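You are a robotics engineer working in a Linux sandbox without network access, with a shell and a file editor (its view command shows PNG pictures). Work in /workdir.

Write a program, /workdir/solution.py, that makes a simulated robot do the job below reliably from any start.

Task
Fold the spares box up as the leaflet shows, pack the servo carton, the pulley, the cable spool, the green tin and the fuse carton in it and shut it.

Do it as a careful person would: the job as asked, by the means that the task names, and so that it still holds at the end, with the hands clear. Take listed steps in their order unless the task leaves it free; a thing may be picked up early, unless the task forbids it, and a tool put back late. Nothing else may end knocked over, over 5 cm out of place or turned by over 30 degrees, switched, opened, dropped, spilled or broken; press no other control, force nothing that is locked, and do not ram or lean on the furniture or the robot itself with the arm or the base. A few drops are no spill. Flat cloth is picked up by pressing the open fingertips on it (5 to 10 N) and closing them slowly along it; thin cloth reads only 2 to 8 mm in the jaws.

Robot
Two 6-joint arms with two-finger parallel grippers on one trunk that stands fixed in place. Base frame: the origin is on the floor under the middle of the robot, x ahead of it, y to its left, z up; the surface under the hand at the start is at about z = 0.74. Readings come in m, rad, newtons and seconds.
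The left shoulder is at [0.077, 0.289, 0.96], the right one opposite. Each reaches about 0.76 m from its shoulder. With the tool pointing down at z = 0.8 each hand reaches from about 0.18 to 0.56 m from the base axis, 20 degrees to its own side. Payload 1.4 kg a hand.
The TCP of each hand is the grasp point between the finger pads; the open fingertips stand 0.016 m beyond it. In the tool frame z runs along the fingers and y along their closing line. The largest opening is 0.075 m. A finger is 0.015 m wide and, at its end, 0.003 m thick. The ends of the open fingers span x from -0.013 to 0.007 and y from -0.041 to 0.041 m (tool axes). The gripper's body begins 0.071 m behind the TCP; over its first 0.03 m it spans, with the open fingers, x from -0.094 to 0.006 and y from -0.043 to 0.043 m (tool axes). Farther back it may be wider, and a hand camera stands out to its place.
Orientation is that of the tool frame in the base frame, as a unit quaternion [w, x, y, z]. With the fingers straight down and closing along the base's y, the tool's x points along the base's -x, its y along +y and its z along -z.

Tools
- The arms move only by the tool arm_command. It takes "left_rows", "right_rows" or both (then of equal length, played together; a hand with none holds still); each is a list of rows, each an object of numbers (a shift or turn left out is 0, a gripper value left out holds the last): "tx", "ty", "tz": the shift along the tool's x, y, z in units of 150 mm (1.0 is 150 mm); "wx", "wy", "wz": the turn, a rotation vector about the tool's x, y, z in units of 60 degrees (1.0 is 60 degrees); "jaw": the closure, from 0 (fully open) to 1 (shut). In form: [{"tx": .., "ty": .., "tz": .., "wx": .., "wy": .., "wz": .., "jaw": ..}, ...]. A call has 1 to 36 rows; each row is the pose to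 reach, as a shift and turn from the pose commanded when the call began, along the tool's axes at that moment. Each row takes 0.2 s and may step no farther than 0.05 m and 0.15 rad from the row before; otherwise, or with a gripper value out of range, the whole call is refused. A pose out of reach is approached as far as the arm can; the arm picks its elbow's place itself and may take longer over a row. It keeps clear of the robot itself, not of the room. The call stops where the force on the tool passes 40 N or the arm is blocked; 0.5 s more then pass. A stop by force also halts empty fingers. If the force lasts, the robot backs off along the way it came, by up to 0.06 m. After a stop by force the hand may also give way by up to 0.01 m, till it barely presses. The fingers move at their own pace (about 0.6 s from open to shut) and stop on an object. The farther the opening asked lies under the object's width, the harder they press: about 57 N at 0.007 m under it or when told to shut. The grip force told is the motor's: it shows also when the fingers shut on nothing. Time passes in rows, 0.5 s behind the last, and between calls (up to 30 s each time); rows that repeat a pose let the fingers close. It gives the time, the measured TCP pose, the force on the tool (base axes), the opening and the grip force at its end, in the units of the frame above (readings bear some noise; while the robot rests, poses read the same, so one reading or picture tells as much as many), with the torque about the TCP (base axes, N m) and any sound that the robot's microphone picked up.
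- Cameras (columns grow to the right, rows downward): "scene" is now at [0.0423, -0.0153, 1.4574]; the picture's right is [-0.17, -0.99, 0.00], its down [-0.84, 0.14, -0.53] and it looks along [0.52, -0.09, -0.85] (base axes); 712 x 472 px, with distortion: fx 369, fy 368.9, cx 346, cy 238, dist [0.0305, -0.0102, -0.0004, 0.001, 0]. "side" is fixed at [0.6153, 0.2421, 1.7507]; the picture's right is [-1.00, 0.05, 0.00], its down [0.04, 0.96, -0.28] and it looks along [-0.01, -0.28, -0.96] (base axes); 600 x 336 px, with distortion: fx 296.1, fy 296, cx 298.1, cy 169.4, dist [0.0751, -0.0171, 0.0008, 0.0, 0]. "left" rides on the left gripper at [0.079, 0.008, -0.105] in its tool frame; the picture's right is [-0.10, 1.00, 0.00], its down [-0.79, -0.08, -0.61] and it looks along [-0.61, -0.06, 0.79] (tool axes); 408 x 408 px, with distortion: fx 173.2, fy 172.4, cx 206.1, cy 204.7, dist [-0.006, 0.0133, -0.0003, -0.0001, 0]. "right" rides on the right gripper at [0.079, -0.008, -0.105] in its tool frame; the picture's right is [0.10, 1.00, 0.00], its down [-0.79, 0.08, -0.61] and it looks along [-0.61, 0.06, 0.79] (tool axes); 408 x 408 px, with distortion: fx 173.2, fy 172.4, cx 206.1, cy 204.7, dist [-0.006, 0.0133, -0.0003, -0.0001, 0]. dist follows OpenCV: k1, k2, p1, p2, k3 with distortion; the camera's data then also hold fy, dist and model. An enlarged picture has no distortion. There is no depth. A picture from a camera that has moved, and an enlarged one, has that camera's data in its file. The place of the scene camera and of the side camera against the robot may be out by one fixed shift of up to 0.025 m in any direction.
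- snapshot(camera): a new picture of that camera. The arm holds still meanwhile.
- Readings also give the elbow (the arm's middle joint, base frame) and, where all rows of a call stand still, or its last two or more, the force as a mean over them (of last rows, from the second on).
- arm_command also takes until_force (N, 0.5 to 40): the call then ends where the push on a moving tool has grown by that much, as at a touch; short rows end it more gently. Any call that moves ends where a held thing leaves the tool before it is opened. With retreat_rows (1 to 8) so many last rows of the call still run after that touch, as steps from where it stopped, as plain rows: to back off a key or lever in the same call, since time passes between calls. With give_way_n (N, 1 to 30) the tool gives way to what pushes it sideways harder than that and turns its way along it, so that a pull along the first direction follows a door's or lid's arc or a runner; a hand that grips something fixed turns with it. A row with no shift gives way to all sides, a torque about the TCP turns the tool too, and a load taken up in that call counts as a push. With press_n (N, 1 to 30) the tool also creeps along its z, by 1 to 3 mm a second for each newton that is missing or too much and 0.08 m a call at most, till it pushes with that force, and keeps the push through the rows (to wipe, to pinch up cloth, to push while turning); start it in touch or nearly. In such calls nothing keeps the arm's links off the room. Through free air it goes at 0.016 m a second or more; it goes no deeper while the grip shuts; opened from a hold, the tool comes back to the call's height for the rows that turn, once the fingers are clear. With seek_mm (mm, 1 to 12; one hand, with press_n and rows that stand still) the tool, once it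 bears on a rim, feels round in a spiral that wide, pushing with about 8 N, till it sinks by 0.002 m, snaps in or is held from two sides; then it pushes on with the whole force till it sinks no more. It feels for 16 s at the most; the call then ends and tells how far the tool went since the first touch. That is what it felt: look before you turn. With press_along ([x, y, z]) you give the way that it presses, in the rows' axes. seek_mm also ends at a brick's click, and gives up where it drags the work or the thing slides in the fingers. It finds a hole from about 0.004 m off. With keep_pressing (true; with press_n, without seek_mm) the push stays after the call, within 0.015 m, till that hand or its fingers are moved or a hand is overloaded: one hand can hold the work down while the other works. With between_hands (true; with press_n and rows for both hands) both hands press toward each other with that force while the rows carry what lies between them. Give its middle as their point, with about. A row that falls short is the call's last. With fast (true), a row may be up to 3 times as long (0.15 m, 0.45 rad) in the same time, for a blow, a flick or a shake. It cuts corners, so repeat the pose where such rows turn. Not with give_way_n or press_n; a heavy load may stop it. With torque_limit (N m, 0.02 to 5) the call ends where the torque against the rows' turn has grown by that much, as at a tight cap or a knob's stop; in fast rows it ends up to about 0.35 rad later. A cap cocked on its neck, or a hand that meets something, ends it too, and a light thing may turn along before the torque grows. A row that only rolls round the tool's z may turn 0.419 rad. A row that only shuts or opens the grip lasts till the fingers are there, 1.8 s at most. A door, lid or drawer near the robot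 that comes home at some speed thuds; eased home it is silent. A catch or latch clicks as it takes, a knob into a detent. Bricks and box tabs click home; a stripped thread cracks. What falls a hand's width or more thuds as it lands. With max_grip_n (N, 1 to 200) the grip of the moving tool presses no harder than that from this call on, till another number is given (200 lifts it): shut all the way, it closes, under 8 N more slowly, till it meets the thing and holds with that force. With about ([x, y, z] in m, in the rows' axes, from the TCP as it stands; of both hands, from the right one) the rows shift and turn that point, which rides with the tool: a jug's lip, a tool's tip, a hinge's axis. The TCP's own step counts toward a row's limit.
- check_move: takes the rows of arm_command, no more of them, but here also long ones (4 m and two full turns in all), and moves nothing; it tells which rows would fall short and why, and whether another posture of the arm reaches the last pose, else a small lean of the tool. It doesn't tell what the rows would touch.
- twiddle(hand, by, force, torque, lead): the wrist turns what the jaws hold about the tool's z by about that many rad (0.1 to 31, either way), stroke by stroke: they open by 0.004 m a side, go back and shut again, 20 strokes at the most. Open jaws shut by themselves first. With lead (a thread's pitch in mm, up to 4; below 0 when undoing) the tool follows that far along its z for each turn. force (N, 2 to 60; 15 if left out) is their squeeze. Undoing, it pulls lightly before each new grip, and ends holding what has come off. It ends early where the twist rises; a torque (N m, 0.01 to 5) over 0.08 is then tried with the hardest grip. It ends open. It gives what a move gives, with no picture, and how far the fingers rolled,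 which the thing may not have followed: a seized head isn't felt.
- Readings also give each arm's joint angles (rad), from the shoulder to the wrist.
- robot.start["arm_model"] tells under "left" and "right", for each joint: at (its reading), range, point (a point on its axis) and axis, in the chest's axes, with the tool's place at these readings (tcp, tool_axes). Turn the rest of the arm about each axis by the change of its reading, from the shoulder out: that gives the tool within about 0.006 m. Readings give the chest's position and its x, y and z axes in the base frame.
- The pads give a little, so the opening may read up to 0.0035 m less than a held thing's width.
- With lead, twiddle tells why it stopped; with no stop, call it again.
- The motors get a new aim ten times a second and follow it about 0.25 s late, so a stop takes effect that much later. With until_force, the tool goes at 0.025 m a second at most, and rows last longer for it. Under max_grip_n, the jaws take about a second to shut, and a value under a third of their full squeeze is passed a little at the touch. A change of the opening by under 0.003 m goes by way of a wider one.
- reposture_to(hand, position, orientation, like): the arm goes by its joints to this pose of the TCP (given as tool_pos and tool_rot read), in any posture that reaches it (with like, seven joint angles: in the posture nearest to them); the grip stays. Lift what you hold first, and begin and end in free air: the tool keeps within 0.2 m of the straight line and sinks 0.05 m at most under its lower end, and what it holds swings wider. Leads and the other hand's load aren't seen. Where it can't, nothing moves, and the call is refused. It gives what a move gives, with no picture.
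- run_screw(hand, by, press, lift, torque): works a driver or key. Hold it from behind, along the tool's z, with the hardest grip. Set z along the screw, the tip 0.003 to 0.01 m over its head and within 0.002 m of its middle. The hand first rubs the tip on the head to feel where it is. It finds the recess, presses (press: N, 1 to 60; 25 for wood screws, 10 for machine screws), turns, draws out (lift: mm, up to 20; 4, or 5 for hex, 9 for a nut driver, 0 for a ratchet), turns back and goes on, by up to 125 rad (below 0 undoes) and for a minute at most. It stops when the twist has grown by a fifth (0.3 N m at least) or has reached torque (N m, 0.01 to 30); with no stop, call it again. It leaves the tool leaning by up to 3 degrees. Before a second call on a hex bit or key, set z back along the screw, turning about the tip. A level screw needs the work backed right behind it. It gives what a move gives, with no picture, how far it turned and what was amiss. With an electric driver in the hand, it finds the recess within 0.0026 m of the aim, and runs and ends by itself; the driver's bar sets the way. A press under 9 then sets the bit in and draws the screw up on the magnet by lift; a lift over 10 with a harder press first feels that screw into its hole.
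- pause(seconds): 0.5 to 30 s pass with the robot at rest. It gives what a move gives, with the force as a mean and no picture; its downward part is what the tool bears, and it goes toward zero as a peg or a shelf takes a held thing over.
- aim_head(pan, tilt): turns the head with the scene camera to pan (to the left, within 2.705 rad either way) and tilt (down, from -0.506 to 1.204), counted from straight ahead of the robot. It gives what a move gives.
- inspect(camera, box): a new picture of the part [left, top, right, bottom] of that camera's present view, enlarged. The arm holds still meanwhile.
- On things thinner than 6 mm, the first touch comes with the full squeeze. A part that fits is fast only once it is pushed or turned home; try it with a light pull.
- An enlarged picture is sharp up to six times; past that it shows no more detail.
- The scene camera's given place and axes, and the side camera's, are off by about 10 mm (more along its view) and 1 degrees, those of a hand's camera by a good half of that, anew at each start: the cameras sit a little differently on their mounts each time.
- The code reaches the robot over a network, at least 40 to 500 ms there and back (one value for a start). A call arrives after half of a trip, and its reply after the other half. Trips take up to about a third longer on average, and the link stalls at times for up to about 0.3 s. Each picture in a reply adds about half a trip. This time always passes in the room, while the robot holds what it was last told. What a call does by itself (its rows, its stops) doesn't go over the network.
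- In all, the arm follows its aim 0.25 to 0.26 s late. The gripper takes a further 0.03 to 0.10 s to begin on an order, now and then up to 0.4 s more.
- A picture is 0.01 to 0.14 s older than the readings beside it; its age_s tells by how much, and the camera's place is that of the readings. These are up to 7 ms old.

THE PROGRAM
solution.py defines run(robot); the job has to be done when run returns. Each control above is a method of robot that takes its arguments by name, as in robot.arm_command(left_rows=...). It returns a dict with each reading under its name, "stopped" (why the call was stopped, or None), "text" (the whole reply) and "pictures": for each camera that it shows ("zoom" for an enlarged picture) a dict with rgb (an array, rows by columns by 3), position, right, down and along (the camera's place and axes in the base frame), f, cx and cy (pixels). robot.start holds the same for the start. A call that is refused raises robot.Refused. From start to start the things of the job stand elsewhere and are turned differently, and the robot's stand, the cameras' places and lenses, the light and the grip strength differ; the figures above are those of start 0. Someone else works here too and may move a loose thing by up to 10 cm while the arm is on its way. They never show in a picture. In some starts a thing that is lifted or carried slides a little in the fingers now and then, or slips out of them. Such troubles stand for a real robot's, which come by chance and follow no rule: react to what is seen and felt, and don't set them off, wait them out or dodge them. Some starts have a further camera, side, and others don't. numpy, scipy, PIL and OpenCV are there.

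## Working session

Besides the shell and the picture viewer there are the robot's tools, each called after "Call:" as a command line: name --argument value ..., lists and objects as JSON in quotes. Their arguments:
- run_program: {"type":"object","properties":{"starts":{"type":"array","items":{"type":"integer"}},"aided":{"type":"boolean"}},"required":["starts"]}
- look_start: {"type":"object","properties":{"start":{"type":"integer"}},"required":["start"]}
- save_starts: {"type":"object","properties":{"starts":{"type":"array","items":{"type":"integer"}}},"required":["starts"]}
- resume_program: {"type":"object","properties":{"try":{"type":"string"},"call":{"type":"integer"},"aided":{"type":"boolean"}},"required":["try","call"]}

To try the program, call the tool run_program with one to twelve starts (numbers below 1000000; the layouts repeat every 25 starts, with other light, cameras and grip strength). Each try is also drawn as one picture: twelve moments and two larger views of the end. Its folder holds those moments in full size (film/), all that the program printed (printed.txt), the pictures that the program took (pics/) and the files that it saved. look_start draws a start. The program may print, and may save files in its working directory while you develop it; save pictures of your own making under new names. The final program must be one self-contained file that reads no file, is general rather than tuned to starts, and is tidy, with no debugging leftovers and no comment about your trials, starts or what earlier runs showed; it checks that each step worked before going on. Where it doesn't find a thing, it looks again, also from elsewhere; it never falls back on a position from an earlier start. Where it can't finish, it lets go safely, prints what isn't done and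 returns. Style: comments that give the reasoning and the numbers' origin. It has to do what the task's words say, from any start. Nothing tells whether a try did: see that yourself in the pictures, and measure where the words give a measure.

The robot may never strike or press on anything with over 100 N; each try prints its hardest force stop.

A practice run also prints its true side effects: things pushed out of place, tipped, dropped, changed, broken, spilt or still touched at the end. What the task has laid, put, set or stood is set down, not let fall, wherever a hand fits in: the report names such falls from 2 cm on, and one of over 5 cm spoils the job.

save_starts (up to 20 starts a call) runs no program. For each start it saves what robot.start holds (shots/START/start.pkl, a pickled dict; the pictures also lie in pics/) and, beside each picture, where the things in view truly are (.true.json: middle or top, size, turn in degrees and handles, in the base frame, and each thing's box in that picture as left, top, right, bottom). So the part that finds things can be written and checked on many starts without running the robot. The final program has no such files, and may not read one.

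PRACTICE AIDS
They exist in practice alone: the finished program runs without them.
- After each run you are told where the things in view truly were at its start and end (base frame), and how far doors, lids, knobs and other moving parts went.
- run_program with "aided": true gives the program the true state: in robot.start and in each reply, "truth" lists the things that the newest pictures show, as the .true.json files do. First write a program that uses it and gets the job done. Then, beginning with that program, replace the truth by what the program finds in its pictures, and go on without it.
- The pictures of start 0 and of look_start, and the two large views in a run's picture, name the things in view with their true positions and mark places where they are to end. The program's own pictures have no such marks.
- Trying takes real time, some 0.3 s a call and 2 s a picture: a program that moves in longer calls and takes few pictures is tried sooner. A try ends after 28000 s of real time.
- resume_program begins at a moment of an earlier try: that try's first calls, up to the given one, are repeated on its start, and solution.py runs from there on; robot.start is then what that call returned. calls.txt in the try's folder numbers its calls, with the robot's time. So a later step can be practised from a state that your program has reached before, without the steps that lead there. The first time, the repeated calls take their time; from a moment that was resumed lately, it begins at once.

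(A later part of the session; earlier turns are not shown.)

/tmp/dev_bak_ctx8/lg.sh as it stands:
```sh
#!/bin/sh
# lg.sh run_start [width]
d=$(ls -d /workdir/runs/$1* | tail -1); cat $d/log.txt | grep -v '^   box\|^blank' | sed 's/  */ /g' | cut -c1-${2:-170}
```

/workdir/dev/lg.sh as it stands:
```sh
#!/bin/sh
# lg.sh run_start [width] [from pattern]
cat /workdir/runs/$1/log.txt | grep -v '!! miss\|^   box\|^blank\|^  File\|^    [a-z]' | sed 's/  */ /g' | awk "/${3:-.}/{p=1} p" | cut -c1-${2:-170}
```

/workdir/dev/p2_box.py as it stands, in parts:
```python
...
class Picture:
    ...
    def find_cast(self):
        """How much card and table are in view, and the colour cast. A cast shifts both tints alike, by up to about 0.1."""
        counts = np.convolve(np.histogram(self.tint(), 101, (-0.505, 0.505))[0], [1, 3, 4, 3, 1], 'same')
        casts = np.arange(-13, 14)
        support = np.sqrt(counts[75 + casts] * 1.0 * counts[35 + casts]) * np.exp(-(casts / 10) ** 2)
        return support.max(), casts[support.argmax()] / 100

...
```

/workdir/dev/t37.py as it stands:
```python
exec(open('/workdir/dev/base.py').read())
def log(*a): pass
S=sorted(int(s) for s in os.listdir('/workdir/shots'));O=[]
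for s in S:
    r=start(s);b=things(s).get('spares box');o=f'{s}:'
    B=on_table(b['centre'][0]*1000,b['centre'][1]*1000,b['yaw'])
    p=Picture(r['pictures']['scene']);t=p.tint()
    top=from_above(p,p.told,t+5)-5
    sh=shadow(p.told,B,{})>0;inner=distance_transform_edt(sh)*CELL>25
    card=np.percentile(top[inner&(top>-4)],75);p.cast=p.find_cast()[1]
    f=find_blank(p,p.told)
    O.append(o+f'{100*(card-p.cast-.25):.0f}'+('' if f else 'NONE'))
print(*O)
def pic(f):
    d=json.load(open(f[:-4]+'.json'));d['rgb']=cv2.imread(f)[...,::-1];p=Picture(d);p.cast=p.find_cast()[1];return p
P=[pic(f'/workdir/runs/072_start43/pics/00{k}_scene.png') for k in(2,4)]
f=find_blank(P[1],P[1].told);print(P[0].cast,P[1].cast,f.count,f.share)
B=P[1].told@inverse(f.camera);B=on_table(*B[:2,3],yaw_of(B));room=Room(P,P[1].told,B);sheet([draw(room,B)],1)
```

```bash
cd /workdir/dev; ./lg.sh 072_start45 170 '^== lid' | head -120
```

```text
== lid right 21 cost 2.8 [(np.float64(1.0), 0)] t 1543
shut (-3 -9 4) (-0 -4 -9) (7 -7 0) (2 2 -10) {'back': 35, 'lid': 0, 'flap': 57}
 fit left 691 0.99 rbe87(5) lbe89(3) b34(1) lw94(3) l3(3)
577 swing at(265 81) lag(-1 -0 2) F(1 -0) box(13 7 -2 0) l-0.4 hinge(120 27) f58.8 at(237 109) tip(235 144) r-27 gap20.8 
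579 swing at(245 104) lag(-2 2 -0) F(0 -1) box(13 7 -2 0) l0.0 hinge(116 33) f58.8 at(218 132) tip(210 166) r-31 gap15.4 
581 swing at(205 134) lag(-2 3 0) F(2 -0) box(13 7 -2 0) l2.3 hinge(107 40) f58.8 at(178 164) tip(162 195) r-35 gap6.2 
583 swing at(154 137) lag(-2 5 -4) F(0 0) box(13 7 -2 0) l4.9 hinge(98 44) f58.7 at(131 183) tip(106 208) r-45 gap-19.0 
585 swing at(117 120) lag(-2 3 -1) F(1 1) box(13 7 -2 0) b85.0 l6.1 hinge(88 46) f58.7 at(85 189) tip(54 206) r-57 gap-46.5 
587 swing at(96 111) lag(-1 1 0) F(1 1) box(13 7 -2 0) b90.6 l12.0 hinge(83 46) f58.7 at(52 186) tip(19 198) r-71 gap-57.9 
589 swing at(84 99) lag(2 -3 -0) F(3 4) box(12 7 -1 0) b90.6 l23.7 hinge(83 46) f58.7 at(24 177) tip(-11 181) r-72 gap-73.3 
593 swing at(68 90) lag(2 -2 -1) F(3 2) box(12 7 -1 0) b90.6 l38.0 hinge(83 46) 
595 swing at(62 65) lag(1 5 -5) F(-1 3) box(13 7 -1 0) b90.5 l58.0 hinge(83 46) f58.7 at(-39 121) tip(-70 105) r-68 gap-99.8 
597 swing at(48 56) lag(2 -2 1) F(2 1) box(12 7 -1 0) b90.6 l72.1 hinge(83 46) f58.7 at(-53 89) tip(-80 66) r-57 gap-95.7 
599 lower 71 0 at(48 56) lag(2 -2 1) F(2 2) box(12 7 -1 0) b90.6 l72.0 hinge(83 46) f58.7 at(-53 89) tip(-80 66) r-57 gap-95.7 
== VARIANT 23
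FAILED TEST l=72 bw=91 lbe=90
 fit right 646 0.78 b60(1) rw102(1) lw98(1) l20(1)
 fit right 661 0.8 rbe87(8) b60(1) f42(1) rw102(1) lw98(1) l20(1)
== lid right 19 cost 1.8 [(np.float64(1.0), 0)] t 1613
shut (0 -9 5) (-0 -5 -9) (7 -7 0) (2 2 -10) {'back': 60, 'lid': 20, 'flap': 42}
 fit left 670 0.96 lbe95(4) b53(2) lw94(1) l36(2)
618 swing at(142 38) lag(-3 -1 4) F(0 -0) box(13 5 -2 0) b49.6 l38.2 hinge(111 36) 
621 swing at(119 43) lag(-3 0 3) F(2 1) box(13 5 -2 0) b72.4 l40.0 hinge(95 44) 
624 swing at(97 41) lag(-3 1 2) F(2 -0) box(13 5 -2 0) b90.5 l50.3 hinge(81 46) 
626 swing at(86 45) lag(-2 -2 4) F(2 1) box(13 5 -2 0) b90.5 l59.1 hinge(81 46) f3.1 at(-42 119) tip(-74 134) r-150 gap-14.3 
628 swing at(72 49) lag(-0 -6 6) F(3 0) box(12 4 -2 0) b90.6 l64.3 hinge(80 46) f3.1 at(-50 107) tip(-82 120) r-137 gap-9.5 
630 swing at(50 48) lag(-0 -5 4) F(2 2) box(12 3 -2 0) b90.5 l74.1 hinge(80 46) f-4.4 at(-58 84) tip(-91 95) r-117 gap-2.4 
632 lower 71 0 at(50 47) lag(0 -5 4) F(3 2) box(12 3 -2 0) b90.6 l74.2 hinge(80 46) f-4.7 at(-58 84) tip(-91 95) r-117 gap-2.7 
637 ready at(46 51) lag(0 -0 1) F(2 1) box(12 1 -2 0) b90.5 l70.9 hinge(77 46) f-2.5 at(-59 92) tip(-92 104) r-115 gap-5.7 
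642 settled at(45 53) lag(-0 -0 -1) F(6 2) box(12 6 -4 0) b86.6 l87.1 hinge(86 46) f-82.8 at(-55 62) tip(-57 97) r-13 gap96.0 
644 sink 0 -0.3 at(46 40) lag(1 -1 -4) F(7 5) box(12 8 -4 0) b86.7 l87.1 hinge(87 46) f-82.7 at(-55 62) tip(-57 97) r-26 gap95.2 
647 off at(49 32) lag(2 -4 4) F(1 3) box(12 8 -4 0) b87.2 l92.7 hinge(87 46) f-38.6 at(-56 47) tip(-84 68) r-90 gap48.1 
650 lower 91 0 at(48 31) lag(2 -3 -3) F(1 8) box(12 8 -4 0) b87.3 l92.8 hinge(86 46) f-30.3 at(-57 46) tip(-87 64) r-95 gap39.6 
652 lower 91 2.5 at(49 30) lag(2 -4 -2) F(2 9) box(12 8 -4 0) b87.4 l92.9 hinge(86 46) f-33.3 at(-57 46) tip(-86 66) r-93 gap43.7 
656 left at(54 96) lag(-1 1 2) F(1 0) box(12 7 -4 0) b76.1 l60.2 hinge(94 45) f-30.1 at(-9 144) tip(-18 178) r-61 gap43.9 
 fit right 572 0.8 b56(1) f26(2) l62(1)
FAILED the lid does not stay shut lf=-22 l=59 box (303 -153 741 180 0)
 fit right 683 0.86 b52(1) f13(3) lw95(2) l55(1)
 fit right 625 0.79 b53(1) l56(1)
== lid right 19 cost 0.9 [(np.float64(2.6), 0)] t 1696
shut (0 -9 4) (-0 -4 -9) (7 -7 -2) (0 3 -10) {'back': 52, 'lid': 55, 'flap': 42}
 fit left 623 0.97 lbe95(4) b52(2) lw89(2) l57(2)
673 swing at(136 45) lag(-1 -2 -0) F(-0 0) box(11 6 -2 0) b52.1 l56.6 hinge(110 37) 
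676 swing at(115 48) lag(-0 -0 -1) F(1 1) box(11 6 -2 0) b70.3 l58.5 hinge(97 44) 
678 swing at(91 44) lag(0 3 -2) F(1 2) box(11 6 -2 0) b88.4 l66.5 hinge(83 46) f-21.5 at(-46 107) tip(-71 132) r-139 gap50.2 
680 swing at(79 44) lag(-0 2 1) F(1 1) box(11 6 -2 0) b90.5 l73.4 hinge(82 46) f-21.5 at(-55 86) tip(-83 108) r-128 gap49.1 
682 swing at(62 48) lag(-1 1 2) F(1 0) box(12 6 -2 0) b89.9 l75.6 hinge(82 46) f-21.5 at(-56 82) tip(-85 103) r-113 gap40.6 
684 swing at(43 53) lag(-1 0 4) F(1 1) box(12 6 -2 0) b88.8 l76.8 hinge(83 46) f-21.5 at(-55 82) tip(-84 103) r-94 gap32.5 
686 lower 71 0 at(43 53) lag(-1 0 4) F(1 -0) box(12 6 -2 0) b88.8 l76.8 hinge(83 46) f-21.5 at(-55 82) tip(-84 103) r-93 gap32.5 
691 ready at(45 57) lag(0 -1 0) F(1 1) box(11 6 -2 0) b85.4 l77.8 hinge(86 46) f-21.5 at(-51 88) tip(-79 110) r-92 gap32.4 
696 settled at(44 57) lag(-1 -1 -0) F(5 -0) box(11 8 -3 0) b86.4 l84.7 hinge(88 46) f-75.9 at(-54 69) tip(-56 104) r-16 gap93.4 
698 sink 0 0.2 at(45 47) lag(1 -1 -7) F(5 7) box(11 8 -3 0) b86.4 l84.6 hinge(88 46) f-76.0 at(-53 69) tip(-57 104) r-31 gap90.7 
700 sink 1 1.2 at(44 45) lag(1 -1 -4) F(4 9) box(11 8 -3 0) b86.6 l86.2 hinge(88 46) f-77.0 at(-54 64) tip(-58 99) r-28 gap91.8 
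702 sink 2 1.7 at(44 43) lag(1 -1 -2) F(4 10) box(11 8 -3 0) b86.7 l87.4 hinge(87 46) f-78.2 at(-55 61) tip(-59 96) r-27 gap92.8 
705 off at(46 38) lag(2 -3 2) F(-1 2) box(11 8 -3 0) b87.0 l90.9 hinge(87 46) f-33.8 at(-56 52) tip(-86 72) r-90 gap43.4 
708 lower 91 0 at(46 35) lag(2 -3 -3) F(1 7) box(11 8 -3 0) b87.2 l92.9 hinge(87 46) f-30.7 at(-56 46) tip(-87 63) r-92 gap39.2 
710 lower 91 2.5 at(46 35) lag(2 -3 -2) F(2 10) box(11 8 -3 0) b87.3 l92.9 hinge(87 46) f-33.4 at(-56 46) tip(-86 66) r-89 gap45.5 
714 left at(52 100) lag(-1 1 2) F(1 -1) box(12 8 -3 0) b77.2 l60.5 hinge(95 45) f-30.1 at(-11 142) tip(-23 175) r-59 gap42.3 
 fit right 586 0.82 b56(1) f33(2) lw86(4) l61(1)
FAILED the lid does not stay shut lf=-24 box (297 -128 741 180 0)
 fit right 563 0.86 b56(1) f48(3) l67(1)
 fit right 593 0.89 b58(1) f68(2) l65(0)
== lid right 19 cost 0.9 [(np.float64(3.0), 0)] t 1776
shut (0 -9 4) (-0 -4 -9) (7 -7 0) (3 3 -9) {'back': 56, 'lid': 67, 'flap': 68}
 fit left 576 0.9 lbe95(5) b54(1) rw95(1) lw91(2) l56(1)
731 swing at(135 46) lag(1 -2 -0) F(0 -0) box(11 6 -2 0) b52.3 l56.8 hinge(110 37) 
734 swing at(113 48) lag(1 -0 -1) F(2 1) box(11 4 -2 0) b69.9 l59.6 hinge(96 44) 
736 swing at(92 44) lag(1 3 -2) F(1 1) box(11 4 -2 0) b88.8 l66.3 hinge(82 46) f-30.5 at(-48 107) tip(-68 136) r-128 gap78.3 
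738 swing at(79 45) lag(-0 2 1) F(2 1) box(11 4 -2 0) b90.5 l71.2 hinge(81 46) f-30.3 at(-55 91) tip(-78 118) r-120 gap69.4 
740 swing at(63 46) lag(-1 0 4) F(1 1) box(11 4 -2 0) b90.3 l77.3 hinge(81 46) f-30.0 at(-59 77) tip(-84 102) r-106 gap62.1 
742 swing at(42 53) lag(-1 1 5) F(0 -0) box(11 4 -2 0) b88.0 l78.2 hinge(83 46) f-29.7 at(-56 81) tip(-82 105) r-89 gap43.3 
744 lower 71 0 at(42 53) lag(-1 1 4) F(1 0) box(11 4 -2 0) b88.0 l78.2 hinge(83 46) f-29.7 at(-56 81) tip(-82 105) r-89 gap43.4 
749 ready at(44 58) lag(-0 -1 -0) F(0 1) box(11 4 -2 0) b85.3 l77.3 hinge(85 46) f-29.7 at(-52 89) tip(-76 115) r-86 gap46.8 
754 settled at(42 58) lag(-1 1 -1) F(4 1) box(11 6 -2 0) b86.3 l83.9 hinge(85 46) f-76.1 at(-56 71) tip(-58 106) r-17 gap93.4 
756 sink 0 0.4 at(43 47) lag(2 0 -6) F(5 8) box(11 6 -2 0) b86.4 l84.3 hinge(86 46) f-76.8 at(-55 70) tip(-57 105) r-27 gap92.6 
758 sink 1 0.7 at(43 46) lag(2 0 -5) F(5 10) box(11 6 -2 0) b86.4 l84.8 hinge(86 46) f-77.3 at(-55 68) tip(-59 103) r-30 gap91.1 
760 sink 2 1.6 at(44 46) lag(2 -0 -5) F(5 12) box(11 6 -2 0) b86.4 l84.9 hinge(86 46) f-76.7 at(-55 68) tip(-59 103) r-32 gap91.6 
762 sink 3 1.6 at(43 46) lag(2 -0 -5) F(5 12) box(11 6 -2 0) b86.4 l85.0 hinge(86 46) f-76.1 at(-56 68) tip(-58 103) r-27 gap94.1 
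764 sink 4 1.9 at(43 45) lag(2 -0 -5) F(2 11) box(11 6 -2 0) b86.4 l85.1 hinge(86 46) f-75.7 at(-56 68) tip(-58 103) r-27 gap94.1 
766 sink 5 2.5 at(43 45) lag(2 -0 -5) F(4 12) box(11 6 -2 0) b86.4 l85.2 hinge(86 46) f-75.3 at(-56 67) tip(-60 102) r-31 gap92.6 
768 sink 6 2.3 at(43 45) lag(2 -0 -4) F(5 11) box(11 6 -2 0) b86.4 l85.3 hinge(86 46) f-75.1 at(-56 67) tip(-60 102) r-31 gap92.3 
770 sink 7 2.6 at(43 45) lag(2 -0 -4) F(3 10) box(11 6 -2 0) b86.4 l85.4 hinge(86 46) f-74.7 at(-56 67) tip(-60 102) r-32 gap92.3 
772 sink 8 3.6 at(43 44) lag(2 -0 -3) F(3 10) box(11 6 -2 0) b86.5 l86.1 hinge(86 46) f-74.2 at(-56 65) tip(-62 100) r-35 gap90.7 
775 off at(46 39) lag(2 -2 2) F(0 2) box(12 6 -2 0) b87.0 l90.3 hinge(85 46) f-37.2 at(-57 53) tip(-84 76) r-85 gap53.7 
778 lower 91 0 at(46 35) lag(2 -3 -3) F(2 8) box(12 6 -2 0) b87.3 l92.9 hinge(85 46) f-32.4 at(-58 46) tip(-88 66) r-89 gap46.8 
780 lower 91 2.5 at(46 35) lag(3 -3 -3) F(2 10) box(11 6 -2 0) b87.3 l92.9 hinge(85 46) f-34.4 at(-58 46) tip(-88 66) r-90 gap46.6 
782 lower 91 5 at(46 35) lag(3 -3 -2) F(1 12) box(11 6 -2 0) b87.4 l93.1 hinge(85 46) f-37.4 at(-58 45) tip(-87 66) r-88 gap51.2 
786 left at(53 101) lag(-1 1 2) F(0 -1) box(12 7 -2 0) b76.9 l60.4 hinge(93 45) f-30.3 at(-12 142) tip(-22 176) r-55 gap47.6 
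 fit right 547 0.69 b69(1) f72(3) lw101(3) l45(2)
FAILED the lid does not stay shut rlw=95 llw=92 box (294 -110 741 -180 0)
 fit right 443 0.65 b53(1) f68(2) l44(1)
 fit right 444 0.66 b53(1) f67(2) l44(1)
place (360 -60 -180) (18) evals 115 cost 516
 fit left 203 1.0
802 holds at(-113 -30 24) lag(2 0 -2) w2.4 F(-1 1 2) lbe=88 bw=52 l=57 
803 slid 4/4 at(-168 -67 24) lag(-3 -1 -2) w2.4 F(2 -1 0) box (347 -72 741 178 0) 
 fit left 192 0.96
== lid right 19 cost 1.5 [(np.float64(0.9), 0)] t 1908
shut (1 -9 3) (-3 -3 -9) (7 -7 -3) (-2 2 -10) {'back': 53, 'lid': 44, 'flap': 67}
 fit left 614 0.92 lbe94(3) b56(2) lw92(2) l53(2)
814 swing at(133 51) lag(1 -0 -2) F(2 -0) box(9 8 -2 0) b53.1 l57.0 hinge(111 37) 
817 swing at(111 53) lag(-0 3 -3) F(1 0) box(9 8 -2 0) b72.5 l59.4 hinge(98 44) 
819 swing at(90 49) lag(0 7 -3) F(1 1) box(9 8 -2 0) b87.5 l66.8 hinge(86 46) f-22.6 at(-43 108) tip(-65 135) r-130 gap57.4 
821 swing at(78 50) lag(-2 5 -0) F(2 1) box(9 8 -2 0) b89.2 l70.4 hinge(85 46) f-22.6 at(-49 96) tip(-73 121) r-120 gap53.3 
823 swing at(64 52) lag(-3 1 2) F(1 1) box(9 8 -2 0) b89.9 l73.9 hinge(84 46) f-22.6 at(-53 86) tip(-79 109) r-108 gap46.1 
825 swing at(42 58) lag(-4 1 2) F(1 0) box(9 8 -2 0) b88.4 l75.9 hinge(86 46) f-22.6 at(-52 85) tip(-79 107) r-88 gap32.7 
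827 lower 71 0 at(42 58) lag(-4 1 2) F(1 1) box(9 8 -2 0) b88.4 l75.9 hinge(86 46) f-22.6 at(-52 85) tip(-79 107) r-88 gap32.7 
833 ready at(44 59) lag(-1 -0 1) F(0 -0) box(8 7 -2 0) b85.6 l78.5 hinge(87 46) f-22.6 at(-50 86) tip(-77 108) r-88 gap32.5 
838 settled at(43 59) lag(-1 0 1) F(6 0) box(6 10 -3 0) b86.4 l85.2 hinge(89 46) f-81.5 at(-52 67) tip(-52 102) r-8 gap89.8 
840 sink 0 0.5 at(44 49) lag(-0 -0 -6) F(7 9) box(6 10 -3 0) b86.5 l85.1 hinge(89 46) f-81.3 at(-52 67) tip(-52 102) r-18 gap90.6 
842 sink 1 1.1 at(44 48) lag(-0 -1 -5) F(6 9) box(6 10 -3 0) b86.6 l85.8 hinge(89 46) f-81.7 at(-52 65) tip(-53 100) r-22 gap89.6 
844 sink 2 2.4 at(44 45) lag(-0 -1 -2) F(5 9) box(6 10 -3 0) b86.7 l87.6 hinge(89 46) f-83.0 at(-53 61) tip(-55 96) r-21 gap90.8 
847 off at(46 39) lag(1 -3 4) F(0 3) box(6 10 -3 0) b87.2 l92.3 hinge(89 46) f-39.1 at(-54 48) tip(-81 70) r-82 gap51.0 
850 lower 91 0 at(46 38) lag(0 -3 -3) F(4 9) box(6 10 -3 0) b87.6 l92.8 hinge(88 46) f-39.1 at(-55 45) tip(-81 68) r-79 gap55.5 
852 lower 91 2.5 at(46 37) lag(-0 -3 -2) F(2 11) box(6 10 -3 0) b87.6 l92.9 hinge(88 46) f-39.3 at(-55 45) tip(-81 68) r-79 gap55.2 
856 left at(54 101) lag(-1 -0 4) F(1 -2) box(5 8 -2 0) b77.2 l60.5 hinge(94 45) f-32.0 at(-12 142) tip(-22 176) r-57 gap46.3 
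 fit left 574 0.74 lbe87(2) b49(1) lw91(3) l59(1)
FAILED the lid does not stay shut lf=-32 box (352 -72 741 178 0)
 fit right 610 0.69 b47(1) f102(1) l62(1)
 fit right 610 0.69 b47(1) f103(1) l62(1)
```

```bash
cd /workdir/dev; sed -i 's/return support.max(), casts\[support.argmax()\] \/ 100/return support.max(), float(casts[support.argmax()]) \/ 100/' p2_box.py; python3 t37.py; for s in 49 51; do ./lg.sh 072_start$s 150 '^== lid' | grep -v swing; done; ./lg.sh 072_start63 150 '^== lid' | grep -v "swing at([12]..\|^ fit" | head -70
```

```text
0:-0 1:-0 2:0 3:-0 4:0 5:-1 6:-0 7:-0 8:0 9:-1 10:-0 11:-0 12:-0 13:-0 14:-0 15:0 16:-0 17:0 18:0 19:0 20:0 21:-0 22:-0 23:0 24:-0 43:0 68:-1 93:-0 100:0 101:1 102:0 103:0 104:0 105:-0 106:-0NONE 107:-0 108:-0 109:-1 110:-0 111:0 112:-0 113:0 114:1 115:0 116:-0 117:1 118:-1 119:-0 120:-1 121:1 122:-0 123:-0 124:0 125:1 126:1 127:-0 128:-0 129:-0 130:-0NONE 131:1 132:0 133:-0 134:-1 135:-0 136:-0 137:-0 138:-0 139:0 140:1 141:-0 142:-1 143:-1 144:0 145:1 146:-1 147:0 148:0 149:-0 150:0 151:-0 152:-0 153:0 154:0 155:-0 156:-0NONE
0.07 0.08 503 0.9030520646319569
== lid right 17 cost 7.4 [(np.float64(1.0), 0)] t 1966
shut (-7 -7 4) (-3 -3 -9) (0 -10 -3) (0 3 -10) {'back': 37, 'lid': 0, 'flap': 54}
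 fit left 472 0.98 lbe99(4) b35(1) rw96(1) lw92(3) l0(3)
689 lower 71 0 at(50 56) lag(3 7 -6) F(1 3) box(-6 -7 3 0) b90.6 l63.3 hinge(68 46) f56.0 at(-60 109) tip(-90 91) r-71 gap-107.6 
691 lower 71 2.5 at(51 52) lag(2 6 -3) F(-0 4) box(-6 -7 3 0) b90.6 l66.9 hinge(69 46) f55.9 at(-63 101) tip(-92 81) r-72 gap-109.2 
693 lower 71 5 at(54 49) lag(-1 3 1) F(-1 3) box(-5 -6 3 0) b90.6 l71.9 hinge(70 46) f55.9 at(-67 90) tip(-94 67) r-68 gap-116.0 
== VARIANT 26
698 ready at(56 50) lag(-0 1 -0) F(-0 2) box(-5 -6 3 0) b90.2 l71.0 hinge(70 46) f55.9 at(-65 93) tip(-93 72) r-76 gap-111.9 
703 settled at(55 52) lag(1 2 -2) F(6 10) box(-7 -7 3 0) b88.2 l69.9 hinge(71 46) f109.9 at(-61 100) tip(-63 65) r43 gap-124.9 
705 sink 0 5.0 at(52 43) lag(0 5 -5) F(7 16) box(-7 -7 3 0) b90.6 l76.4 hinge(69 46) f103.1 at(-70 79) tip(-70 44) r37 gap-128.6 
707 sink 1 4.9 at(52 41) lag(1 5 -3) F(7 18) box(-7 -7 3 0) b89.7 l80.3 hinge(70 46) f102.5 at(-70 71) tip(-70 36) r31 gap-128.8 
710 off at(56 39) lag(1 1 -1) F(-0 3) box(-7 -7 3 0) b86.7 l87.6 hinge(72 46) f90.1 at(-70 61) tip(-74 26) r9 gap-134.2 
713 lower 91 0 at(55 35) lag(1 2 -2) F(-1 5) box(-7 -7 3 0) b87.2 l92.7 hinge(72 46) f86.7 at(-71 47) tip(-73 12) r6 gap-132.9 
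717 left at(65 101) lag(-2 2 2) F(0 -0) box(-7 -7 3 0) b87.2 l93.2 hinge(72 46) f86.4 at(-71 45) tip(-73 10) r-62 gap-139.5 
 fit right 438 1.0 b85(1) l96(3)
saved lid after call 720
DONE
miss [ 2.8 6. 15.9 23.7]
 tray (590 110 27)
== lid right 20 cost 1.5 [(np.float64(3.4), 0)] t 1713
shut (1 -9 3) (-3 -3 -9) (6 -6 -4) (-3 3 -9) {'back': 26, 'lid': 0, 'flap': 64}
 fit left 588 0.98 lbe89(2) b32(1) lw94(4) l1(4)
636 lower 71 0 at(42 59) lag(-2 1 1) F(1 2) box(1 -12 3 0) b90.6 l72.5 hinge(64 46) f65.7 at(-73 88) tip(-96 62) r-54 gap-110.8 
== VARIANT 24
642 ready at(44 59) lag(-1 -1 1) F(-0 0) box(1 -12 3 0) b90.5 l72.3 hinge(64 46) f65.7 at(-73 89) tip(-96 63) r-55 gap-112.8 
647 settled at(40 60) lag(-1 3 -0) F(3 0) box(1 -13 3 0) b90.5 l71.8 hinge(63 46) f114.5 at(-73 90) tip(-69 55) r43 gap-113.3 
649 sink 0 4.2 at(41 50) lag(0 2 -7) F(4 9) box(1 -13 3 0) b90.3 l78.6 hinge(63 46) f112.1 at(-77 74) tip(-69 40) r49 gap-114.2 
651 sink 1 10.1 at(43 42) lag(-0 1 1) F(1 4) box(1 -13 3 0) b87.0 l88.7 hinge(66 46) f89.7 at(-76 57) tip(-80 22) r1 gap-124.0 
655 off at(45 40) lag(-1 -1 3) F(-1 2) box(1 -12 3 0) b87.0 l90.8 hinge(66 46) f88.3 at(-77 52) tip(-79 17) r4 gap-126.6 
658 lower 91 0 at(46 34) lag(-3 -2 1) F(0 4) box(1 -12 3 0) b87.4 l95.2 hinge(66 46) f84.4 at(-77 40) tip(-79 5) r-1 gap-127.2 
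662 left at(54 101) lag(-2 -1 4) F(-0 -0) box(1 -12 3 0) b87.4 l95.2 hinge(66 46) f84.4 at(-77 40) tip(-79 5) r-69 gap-132.2 
 fit right 521 0.99 b86(0) l93(1)
saved lid after call 665
DONE
miss [ 2.7 5.4 8.6 10.9]
 tray (580 45 33)
== lid left 21 cost 3.5 [(np.float64(0.9), 0)] t 1711
shut (1 9 -5) (5 -5 -7) (7 7 3) (2 2 -10) {'back': 32, 'lid': 0, 'flap': 56}
612 swing at(95 105) lag(1 0 3) F(4 0) box(-9 2 1 0) b90.6 l11.6 hinge(79 46) f58.0 at(49 186) tip(15 197) r-73 gap-66.8 
614 swing at(84 96) lag(0 -4 0) F(0 1) box(-9 2 1 0) b90.6 l22.7 hinge(79 46) f58.0 at(21 178) tip(-14 182) r-74 gap-80.2 
618 swing at(68 86) lag(0 -4 1) F(3 3) box(-9 2 1 0) b90.6 l37.4 hinge(79 46) 
620 swing at(52 68) lag(-1 13 -11) F(-1 3) box(-9 2 1 0) b90.6 l56.2 hinge(79 46) f58.0 at(-42 125) tip(-73 110) r-61 gap-97.7 
622 swing at(45 53) lag(0 1 -0) F(3 2) box(-9 2 1 0) b90.6 l71.2 hinge(78 46) f58.0 at(-58 91) tip(-84 68) r-51 gap-102.2 
624 lower 71 0 at(45 53) lag(1 1 -0) F(3 2) box(-9 2 1 0) b90.6 l71.2 hinge(78 46) f58.0 at(-58 91) tip(-84 68) r-51 gap-102.2 
== VARIANT 25
FAILED TEST bw=91 l=71
== lid left 19 cost 3.5 [(np.float64(0.9), 0)] t 1779
shut (1 9 -5) (5 -5 -7) (7 7 3) (2 2 -10) {'back': 50, 'lid': 39, 'flap': 63}
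648 swing at(94 44) lag(1 1 -1) F(2 2) box(-8 3 1 0) b90.6 l54.2 hinge(79 46) f58.0 at(-38 129) tip(-70 116) r-90 gap-134.9 
650 swing at(87 45) lag(1 -3 5) F(3 2) box(-8 3 1 0) b90.6 l61.9 hinge(79 46) f58.0 at(-47 113) tip(-77 94) r-78 gap-134.0 
652 swing at(72 47) lag(2 -6 9) F(3 1) box(-7 2 1 0) b90.6 l68.6 hinge(78 46) f58.0 at(-56 97) tip(-84 76) r-72 gap-121.4 
654 swing at(50 48) lag(1 -3 5) F(2 2) box(-7 1 2 0) b90.6 l74.6 hinge(77 46) f58.7 at(-62 83) tip(-86 58) r-51 gap-109.6 
656 lower 71 0 at(49 48) lag(1 -3 5) F(2 2) box(-7 1 2 0) b90.6 l74.6 hinge(77 46) f58.8 at(-62 83) tip(-86 58) r-51 gap-109.2 
662 ready at(49 48) lag(1 -3 5) F(2 0) box(-7 1 2 0) b90.6 l75.9 hinge(77 46) f58.7 at(-63 80) tip(-87 55) r-55 gap-107.5 
667 settled at(48 50) lag(4 -2 3) F(8 3) box(-7 6 3 0) b86.5 l85.6 hinge(86 46) f55.0 at(-56 66) tip(-80 41) r-60 gap-90.9 
669 sink 0 0.2 at(49 43) lag(2 -2 -5) F(7 7) box(-7 7 3 0) b86.5 l85.9 hinge(86 46) f53.9 at(-55 65) tip(-79 40) r-55 gap-95.4 
671 sink 1 1.5 at(50 38) lag(3 -3 -1) F(8 9) box(-7 7 3 0) b86.7 l87.9 hinge(86 46) f42.7 at(-56 60) tip(-84 39) r-71 gap-85.8 
674 off at(52 37) lag(1 -5 0) F(2 6) box(-7 7 3 0) b87.1 l88.1 hinge(85 46) f38.9 at(-56 58) tip(-86 38) r-78 gap-83.2 
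677 lower 91 0 at(51 37) lag(1 -5 -7) F(1 8) box(-6 7 3 0) b87.2 l88.1 hinge(85 46) f38.6 at(-56 58) tip(-86 39) r-79 gap-80.8 
679 lower 91 2.5 at(52 36) lag(1 -5 -6) F(1 10) box(-6 7 3 0) b86.9 l88.6 hinge(85 46) f36.2 at(-56 58) tip(-86 39) r-79 gap-82.4 
681 lower 91 5 at(52 34) lag(1 -6 -4) F(2 13) box(-6 7 3 0) b86.9 l89.3 hinge(85 46) f30.9 at(-56 56) tip(-88 41) r-89 gap-72.3 
685 left at(58 93) lag(1 -2 7) F(-0 1) box(-4 2 2 0) b76.9 l60.4 hinge(90 45) f45.4 at(-16 142) tip(-51 142) r-76 gap-54.6 
FAILED the lid does not stay shut lf=45 l=54 box (356 -296 741 -19 0)
== lid left 17 cost 3.5 [(np.float64(1.0), 0)] t 1881
shut (1 9 -5) (5 -5 -7) (0 10 3) (0 3 -10) {'back': 55, 'lid': 51, 'flap': 50}
708 swing at(87 44) lag(1 6 -3) F(1 1) box(-7 -0 1 0) b89.0 l62.6 hinge(77 46) f45.4 at(-48 114) tip(-82 105) r-112 gap-109.9 
710 swing at(74 44) lag(3 5 1) F(2 1) box(-7 -0 1 0) b90.2 l70.1 hinge(76 46) f45.5 at(-58 95) tip(-90 80) r-98 gap-108.3 
712 swing at(62 46) lag(2 0 3) F(3 2) box(-6 -1 1 0) b90.5 l72.0 hinge(75 46) f46.7 at(-61 89) tip(-92 72) r-85 gap-103.5 
714 swing at(48 50) lag(0 -2 3) F(2 1) box(-6 -2 2 0) b90.5 l72.2 hinge(74 46) f48.4 at(-62 89) tip(-93 72) r-76 gap-94.1 
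716 lower 71 0 at(48 50) lag(1 -2 3) F(3 2) box(-6 -2 2 0) b90.5 l72.2 hinge(74 46) f48.5 at(-62 89) tip(-93 72) r-76 gap-94.2 
722 ready at(49 51) lag(2 -3 2) F(1 0) box(-6 -2 2 0) b86.4 l77.3 hinge(77 46) f48.5 at(-60 87) tip(-89 68) r-72 gap-94.5 
727 settled at(38 61) lag(2 8 -8) F(4 3) box(-6 -8 2 0) b84.2 l71.2 hinge(73 46) f115.2 at(-58 106) tip(-56 71) r49 gap-98.3 
729 sink 0 2.4 at(37 58) lag(-0 9 -20) F(5 11) box(-3 -10 2 0) b84.3 l72.0 hinge(71 46) f113.3 at(-60 104) tip(-60 69) r45 gap-102.0 
731 sink 1 5.3 at(37 53) lag(-1 9 -16) F(3 12) box(-3 -10 2 0) b84.7 l74.1 hinge(71 46) f111.3 at(-63 98) tip(-63 63) r44 gap-105.1 
FAILED a hand was stopped at the lid lf=95 bw=86 l=85 lbe=89 rbe=89 box (357 -305 741 -19 0)
place (320 -260 0) (20) evals 1 cost 335
749 holds at(116 29 46) lag(-5 1 -24) w0.0 F(-1 0 9) rs=91 l=95 lf=84 box (362 -304 741 -20 0) 
750 slid 3/3 at(72 93 47) lag(-34 5 -25) w0.0 F(3 -2 8) box (342 -257 741 -7 0) 
== lid left 16 cost 5.1 [(np.float64(1.5), 0)] t 2000
shut (-4 8 -5) (3 -3 -9) (7 7 1) (0 2 -10) {'back': 85, 'lid': 87, 'flap': 50}
760 lower 91 0 at(61 31) lag(3 -9 -2) F(2 6) box(-5 0 1 0) b90.5 l92.1 hinge(77 46) f88.3 at(-66 40) tip(-66 5) r10 gap-133.3 
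764 left at(62 92) lag(1 -0 7) F(0 0) box(-5 -2 1 0) b87.3 l94.3 hinge(77 46) f85.3 at(-66 42) tip(-68 7) r-57 gap-131.4 
saved lid after call 767
DONE
miss [ 3. 5.3 9.2 18.2]
 tray (565 65 66)
```

```bash
cd /workdir/dev; grep -n "def corner_row" p6_fold.py; sed -n '/^def rear_key/,$p' p6_fold.py
```

```text
236:def corner_row(lid, push, press):
def rear_key(R, reach, back, lid, fy, fz):
    side = np.sign(R[1, 1])
    # The hand opens as far as it can with its lower finger 9 mm off the table when the lid is shut.
    opening = min(75, -39 * side / R[2, 1])
    nose = NOSE[NOSE[:, 2] >= -16]
    first, second = (np.c_[nose[:, 0], s * (np.maximum(s * nose[:, 1], 0) + opening / 2), nose[:, 2]] for s in (-side, side))
    L = panel_poses({'back': back, 'lid': lid})['lid']
    lead = first @ R.T @ L[:3, 2]
    touch = np.average(first, axis=0, weights=np.exp(lead - lead.max()))
    spot = apply(L, [0, PANELS['lid'][1][1] + (reach or 0) - touch[2], 0])
    if reach is None:
        spot += L[:3, 1] * (HALF_D + CARD / 2 - spot[1] - ((second[:8] - touch) @ R[1]).min()) / L[1, 1]
    return Key(pose((spot - R @ touch) * [0, 1, 1], R), opening, [0, fy, fz], at=spot * [0, 1, 1])


def overhang(R, way):
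    """How much further the shut fingers' side that faces this way along y reaches for each mm above their end."""
    ahead = way * NOSE @ R[1]
    return (ahead[NOSE[:, 2] == -20].max() - ahead[:8].max()) / 20


def turns_of_hand(*degrees):
    for (deg, direction), roll in itertools.product(leans(*degrees), range(0, 360, 15)):
        yield deg, leant(direction, deg) @ axes(-UP, [cos(roll), sin(roll), 0])


def rear_ways(angles):
    rows, standing = swing_rows(angles['back'], angles.get('lid', 0)), box_points(angles)
    for deg, R in turns_of_hand(22, 29, 36, 44):
        across = R[:, 1] * np.sign(R[1, 1])
        # A finger that overhangs would press the open lid down.
        if across[2] < -0.33 and across[1] * min(75, -39 / across[2]) > 45 and overhang(R, -1) < 0.05:
            keys = [rear_key(R, *row) for row in (rows[0], rows[2], rows[-4], corner_row(78, 6, 9), corner_row(91, 0, 7))]
            start = Key(pose(12 * EY) @ keys[0].T, keys[0].jaw)
            if (standing.query(hand_balls(np.array([start.T, start.raised(50).T]), start.jaw))[0] - HAND_BALLS[:, 3]).min() > 0:
                yield Way([start.raised(50), *keys, keys[-1].raised(60)], 0.05 * deg + 6 * abs(across[0]) + (68 - across[1] * keys[-1].jaw) / 8, R=R)


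def front_key(R, y, z, push=0.0):
    """The front hand with its fingers' end reaching to y and down to z."""
    end = NOSE[:8] @ R.T
    return Key(pose([0, y - end[:, 1].max(), z - end[:, 2].min()], R), 0, push * EY)


def stop_key(R, gap=0.0, push=0.0):
    """The front hand against the front wall, leaning out of the lid's way."""
    return front_key(rot(EX, 17) @ R, -HALF_D - CARD / 2 - gap, 28, push)


def pushers(path):
    """The flap's edge slides down an upright finger, but would jam on one that slopes away from it."""
    for deg, R in turns_of_hand(9, 17, 25, 33):
        stop = stop_key(R)
        if abs(overhang(R, 1)) < 0.11 and (path.query(hand_balls(stop.T, 0))[0] - HAND_BALLS[:, 3]).min() > 0:
            yield Way([stop.raised(80), stop, front_key(R, -97, 56), front_key(R, -61, 54, 6)], 0.05 * deg + 20 * abs(overhang(R, 1)), R=R)


EARS = tuple(f'{hand} {end} ear' for end in ('front', 'back') for hand in SIDE)
TUCKS = ('left wing', 'right wing', 'flap')
# The angles that each move is expected to leave; those of exactly 90 degrees are held by the tabs.
LEAVES = {**{name: {name: 80} for name in SIDES}, **{name: {name: 88} for name in EARS}, **{name: {name: 95} for name in TUCKS[:2]},
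          'flap': {'flap': 56}, 'top': {'top': 25}, 'front': dict.fromkeys(('front', 'top', 'inner', *SIDES, *EARS[:2]), 90),
          'back': {'floor': 33, 'back': 0}, 'floor': {'floor': 0, 'back': 33}, 'lid': {'back': 90, 'lid': 90}}


def plan_step(name, angles):
    """The Step for a move when the box's creases stand at these angles."""
    walls, nothing = box_points(angles), box_points({})
    if name in SIDES:
        return Step(Ways(straddles(name, (0,), 24, 34, 45), box_points(angles, [name])), *[{**angles, name: a} for a in (0, 60, 120)])
    if name in EARS:
        side = PANELS[name][0]
        across, away = PANELS[side][2][0], PANELS[name][2][1]
        spots = [(-across * x, -away * y) for x, y in ((40, 30), (0, 30), (70, -10), (-40, 40))]
        spots += [(x, y) for x in (-60, 60) for y in (-120, 110, 200)]
        return Step(Ways(ear_pushes(name, angles[side]), box_points(angles, [name])), angles,
                    helps=[Ways(holds(spots, [s for s in SIDES if s != side], (0, -35, 35)), walls)])
    if name == 'top':
        return Step(Ways(straddles(name, (0, -25, 25, -92, 92), 19, 37), box_points(angles, ['top', 'inner'])), angles)
    if name == 'front':
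        spots = [(x, y) for y in (35, 15, 50) for x in (0, -40, 40, -75, 75)]
        return Step(Ways(front_ways(angles), box_points(angles, ['front', 'top', 'inner', *EARS[:2]])), angles, {**angles, 'front': 70},
                    helps=[Ways(holds(spots, SIDES, (35, 10)), walls), Ways(top_presses(), box_points({**angles, **LEAVES[name]}), slice(-1, None))])
    if name == 'back':
        # The tray stays tipped if it keeps 29 degrees or more; it keeps 0.45 of what it is given, and sags a little.
        ways = tips(range(20, 61, 8), (0, 42, 84, 44), (0, 38, 76, 40))
        return Step(Ways(ways, nothing), *[{**angles, 'floor': a, 'back': 0} for a in (0, 42, 84)])
    if name in TUCKS:
        alongs = (0, -40, 40) if name == 'flap' else (205, 220, 190)
        return Step(Ways(straddles(name, alongs, 32, 34, None if name == 'flap' else 37), box_points(angles, [name])), angles)
    if name == 'floor':
        return Step(Ways(tips((0, 15, 30, 45), (angles['floor'], 0)), nothing), angles, {**angles, **LEAVES[name]})
    lids = [{**angles, 'back': min(rise, 90), 'lid': max(rise - 90, 0)} for rise in (70, 100, 120, 130, 140, 150)]
    return Step(Ways(rear_ways(angles), nothing), angles, *lids, helps=[Ways(pushers(box_points(angles, also=lids[1:])), nothing)])
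```

```bash
cd /workdir/dev; sed -n '/^def corner_row/,/^def rear_key/p' p6_fold.py; for d in ../runs/07[012]_start*; do grep -a -m1 " ready " $d/log.txt | sed "s/^/$(basename $d) /" | grep -o "^[^ ]*\| b[0-9.]* l[0-9.]*\| f[0-9.]* \|tip([^)]*)" | tr -d '\n'; grep -a -m1 " settled " $d/log.txt | grep -o " b[0-9.]* l[0-9.]*\| f[0-9.]* \|tip([^)]*)" | tr -d '\n'; grep -a -m1 " off " $d/log.txt | grep -o " l[0-9.]* \| f[-0-9.]* " | tr -d '\n'; grep -a -c "FAILED.*lid" $d/log.txt; done | grep start
```

```text
def corner_row(lid, push, press):
    """The rear hand astride the hinge, with one finger on the lid and one against the back wall."""
    return None, 90, lid, -push, -press


def rear_key(R, reach, back, lid, fy, fz):
070_start0 b90.6 l73.0 f66.6 tip(-86 59) b88.7 l74.8 f112.0 tip(-61 52) l91.4  f87.8 0
070_start12 b90.6 l73.1 f58.0 tip(-95 63) b89.3 l69.1 f110.1 tip(-72 64) l93.6  f86.1 0
070_start13 b89.9 l74.1 f53.5 tip(-89 65) b90.0 l67.7 f109.8 tip(-59 66) l72.9  f65.5 1
070_start20 b90.6 l72.6 f55.6 tip(-79 65) b89.4 l69.9 f112.3 tip(-49 62) l71.4  f64.1 1
070_start22 b90.6 l72.8 f50.6 tip(-95 67) b90.0 l68.0 f107.6 tip(-67 65) l95.1  f84.6 0
070_start3 b90.5 l71.6 f63.9 tip(-86 65) b89.8 l71.3 f117.2 tip(-59 58) l82.1  f91.0 0
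070_start5 b90.5 l71.5 f61.7 tip(-96 66) b87.5 l71.2 f112.7 tip(-69 63) l88.6  f89.6 0
070_start7 b90.5 l72.3 f53.7 tip(-105 68) b89.4 l69.6 f112.3 tip(-76 63) l92.7  f86.8 0
071_start26 b90.6 l71.6 f53.1 tip(-99 70) b89.4 l68.2 f112.5 tip(-69 66) l68.1  f65.9 4
071_start27 b90.6 l71.1 f58.3 tip(-85 69) b87.4 l72.0 f117.5 tip(-53 62) l82.3  f91.0 0
071_start29 b90.5 l73.5 f61.5 tip(-88 61) b88.8 l71.5 f111.3 tip(-60 60) l91.3  f87.9 0
071_start31 b90.6 l72.6 f53.2 tip(-90 67) b89.5 l69.6 f112.8 tip(-58 63) l89.0  f89.4 0
071_start33 b90.5 l73.7 f59.8 tip(-74 62) b85.9 l78.1 f107.5 tip(-43 51) l85.2  f90.8 0
071_start34 b90.7 l72.5 f62.0 tip(-79 63) b84.8 l74.6 f110.2 tip(-48 62) l73.5  f64.4 5
071_start35 b90.5 l73.4 f57.1 tip(-91 63) b87.3 l73.9 f111.4 tip(-61 58) l95.2  f84.2 0
071_start36 b90.5 l72.3 f59.6 tip(-88 65) b87.2 l72.9 f112.3 tip(-61 60) l83.9  f91.0 0
071_start39 b90.6 l72.9 f63.1 tip(-84 62) b87.9 l71.6 f113.0 tip(-57 62) l83.4  f91.0 0
071_start40 b90.5 l72.5 f55.7 tip(-85 66) b89.3 l69.6 f112.0 tip(-59 63) l83.5  f91.0 0
071_start41 b90.5 l72.1 f55.6 tip(-94 68) b87.8 l69.5 f113.3 tip(-64 67) l85.6  f90.7 0
071_start42 b90.6 l74.6 f49.2 tip(-105 64) b87.5 l71.1 f113.5 tip(-73 64) l80.3  f90.6 0
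072_start45 b90.5 l70.9tip(-92 104) b86.6 l87.1tip(-57 97) l92.7  f-38.6 5
072_start49 b90.2 l71.0 f55.9 tip(-93 72) b88.2 l69.9 f109.9 tip(-63 65) l87.6  f90.1 0
072_start51 b90.5 l72.3 f65.7 tip(-96 63) b90.5 l71.8 f114.5 tip(-69 55) l90.8  f88.3 0
072_start63 b90.6 l75.9 f58.7 tip(-87 55) b86.5 l85.6 f55.0 tip(-80 41) l88.1  f38.9 2
```

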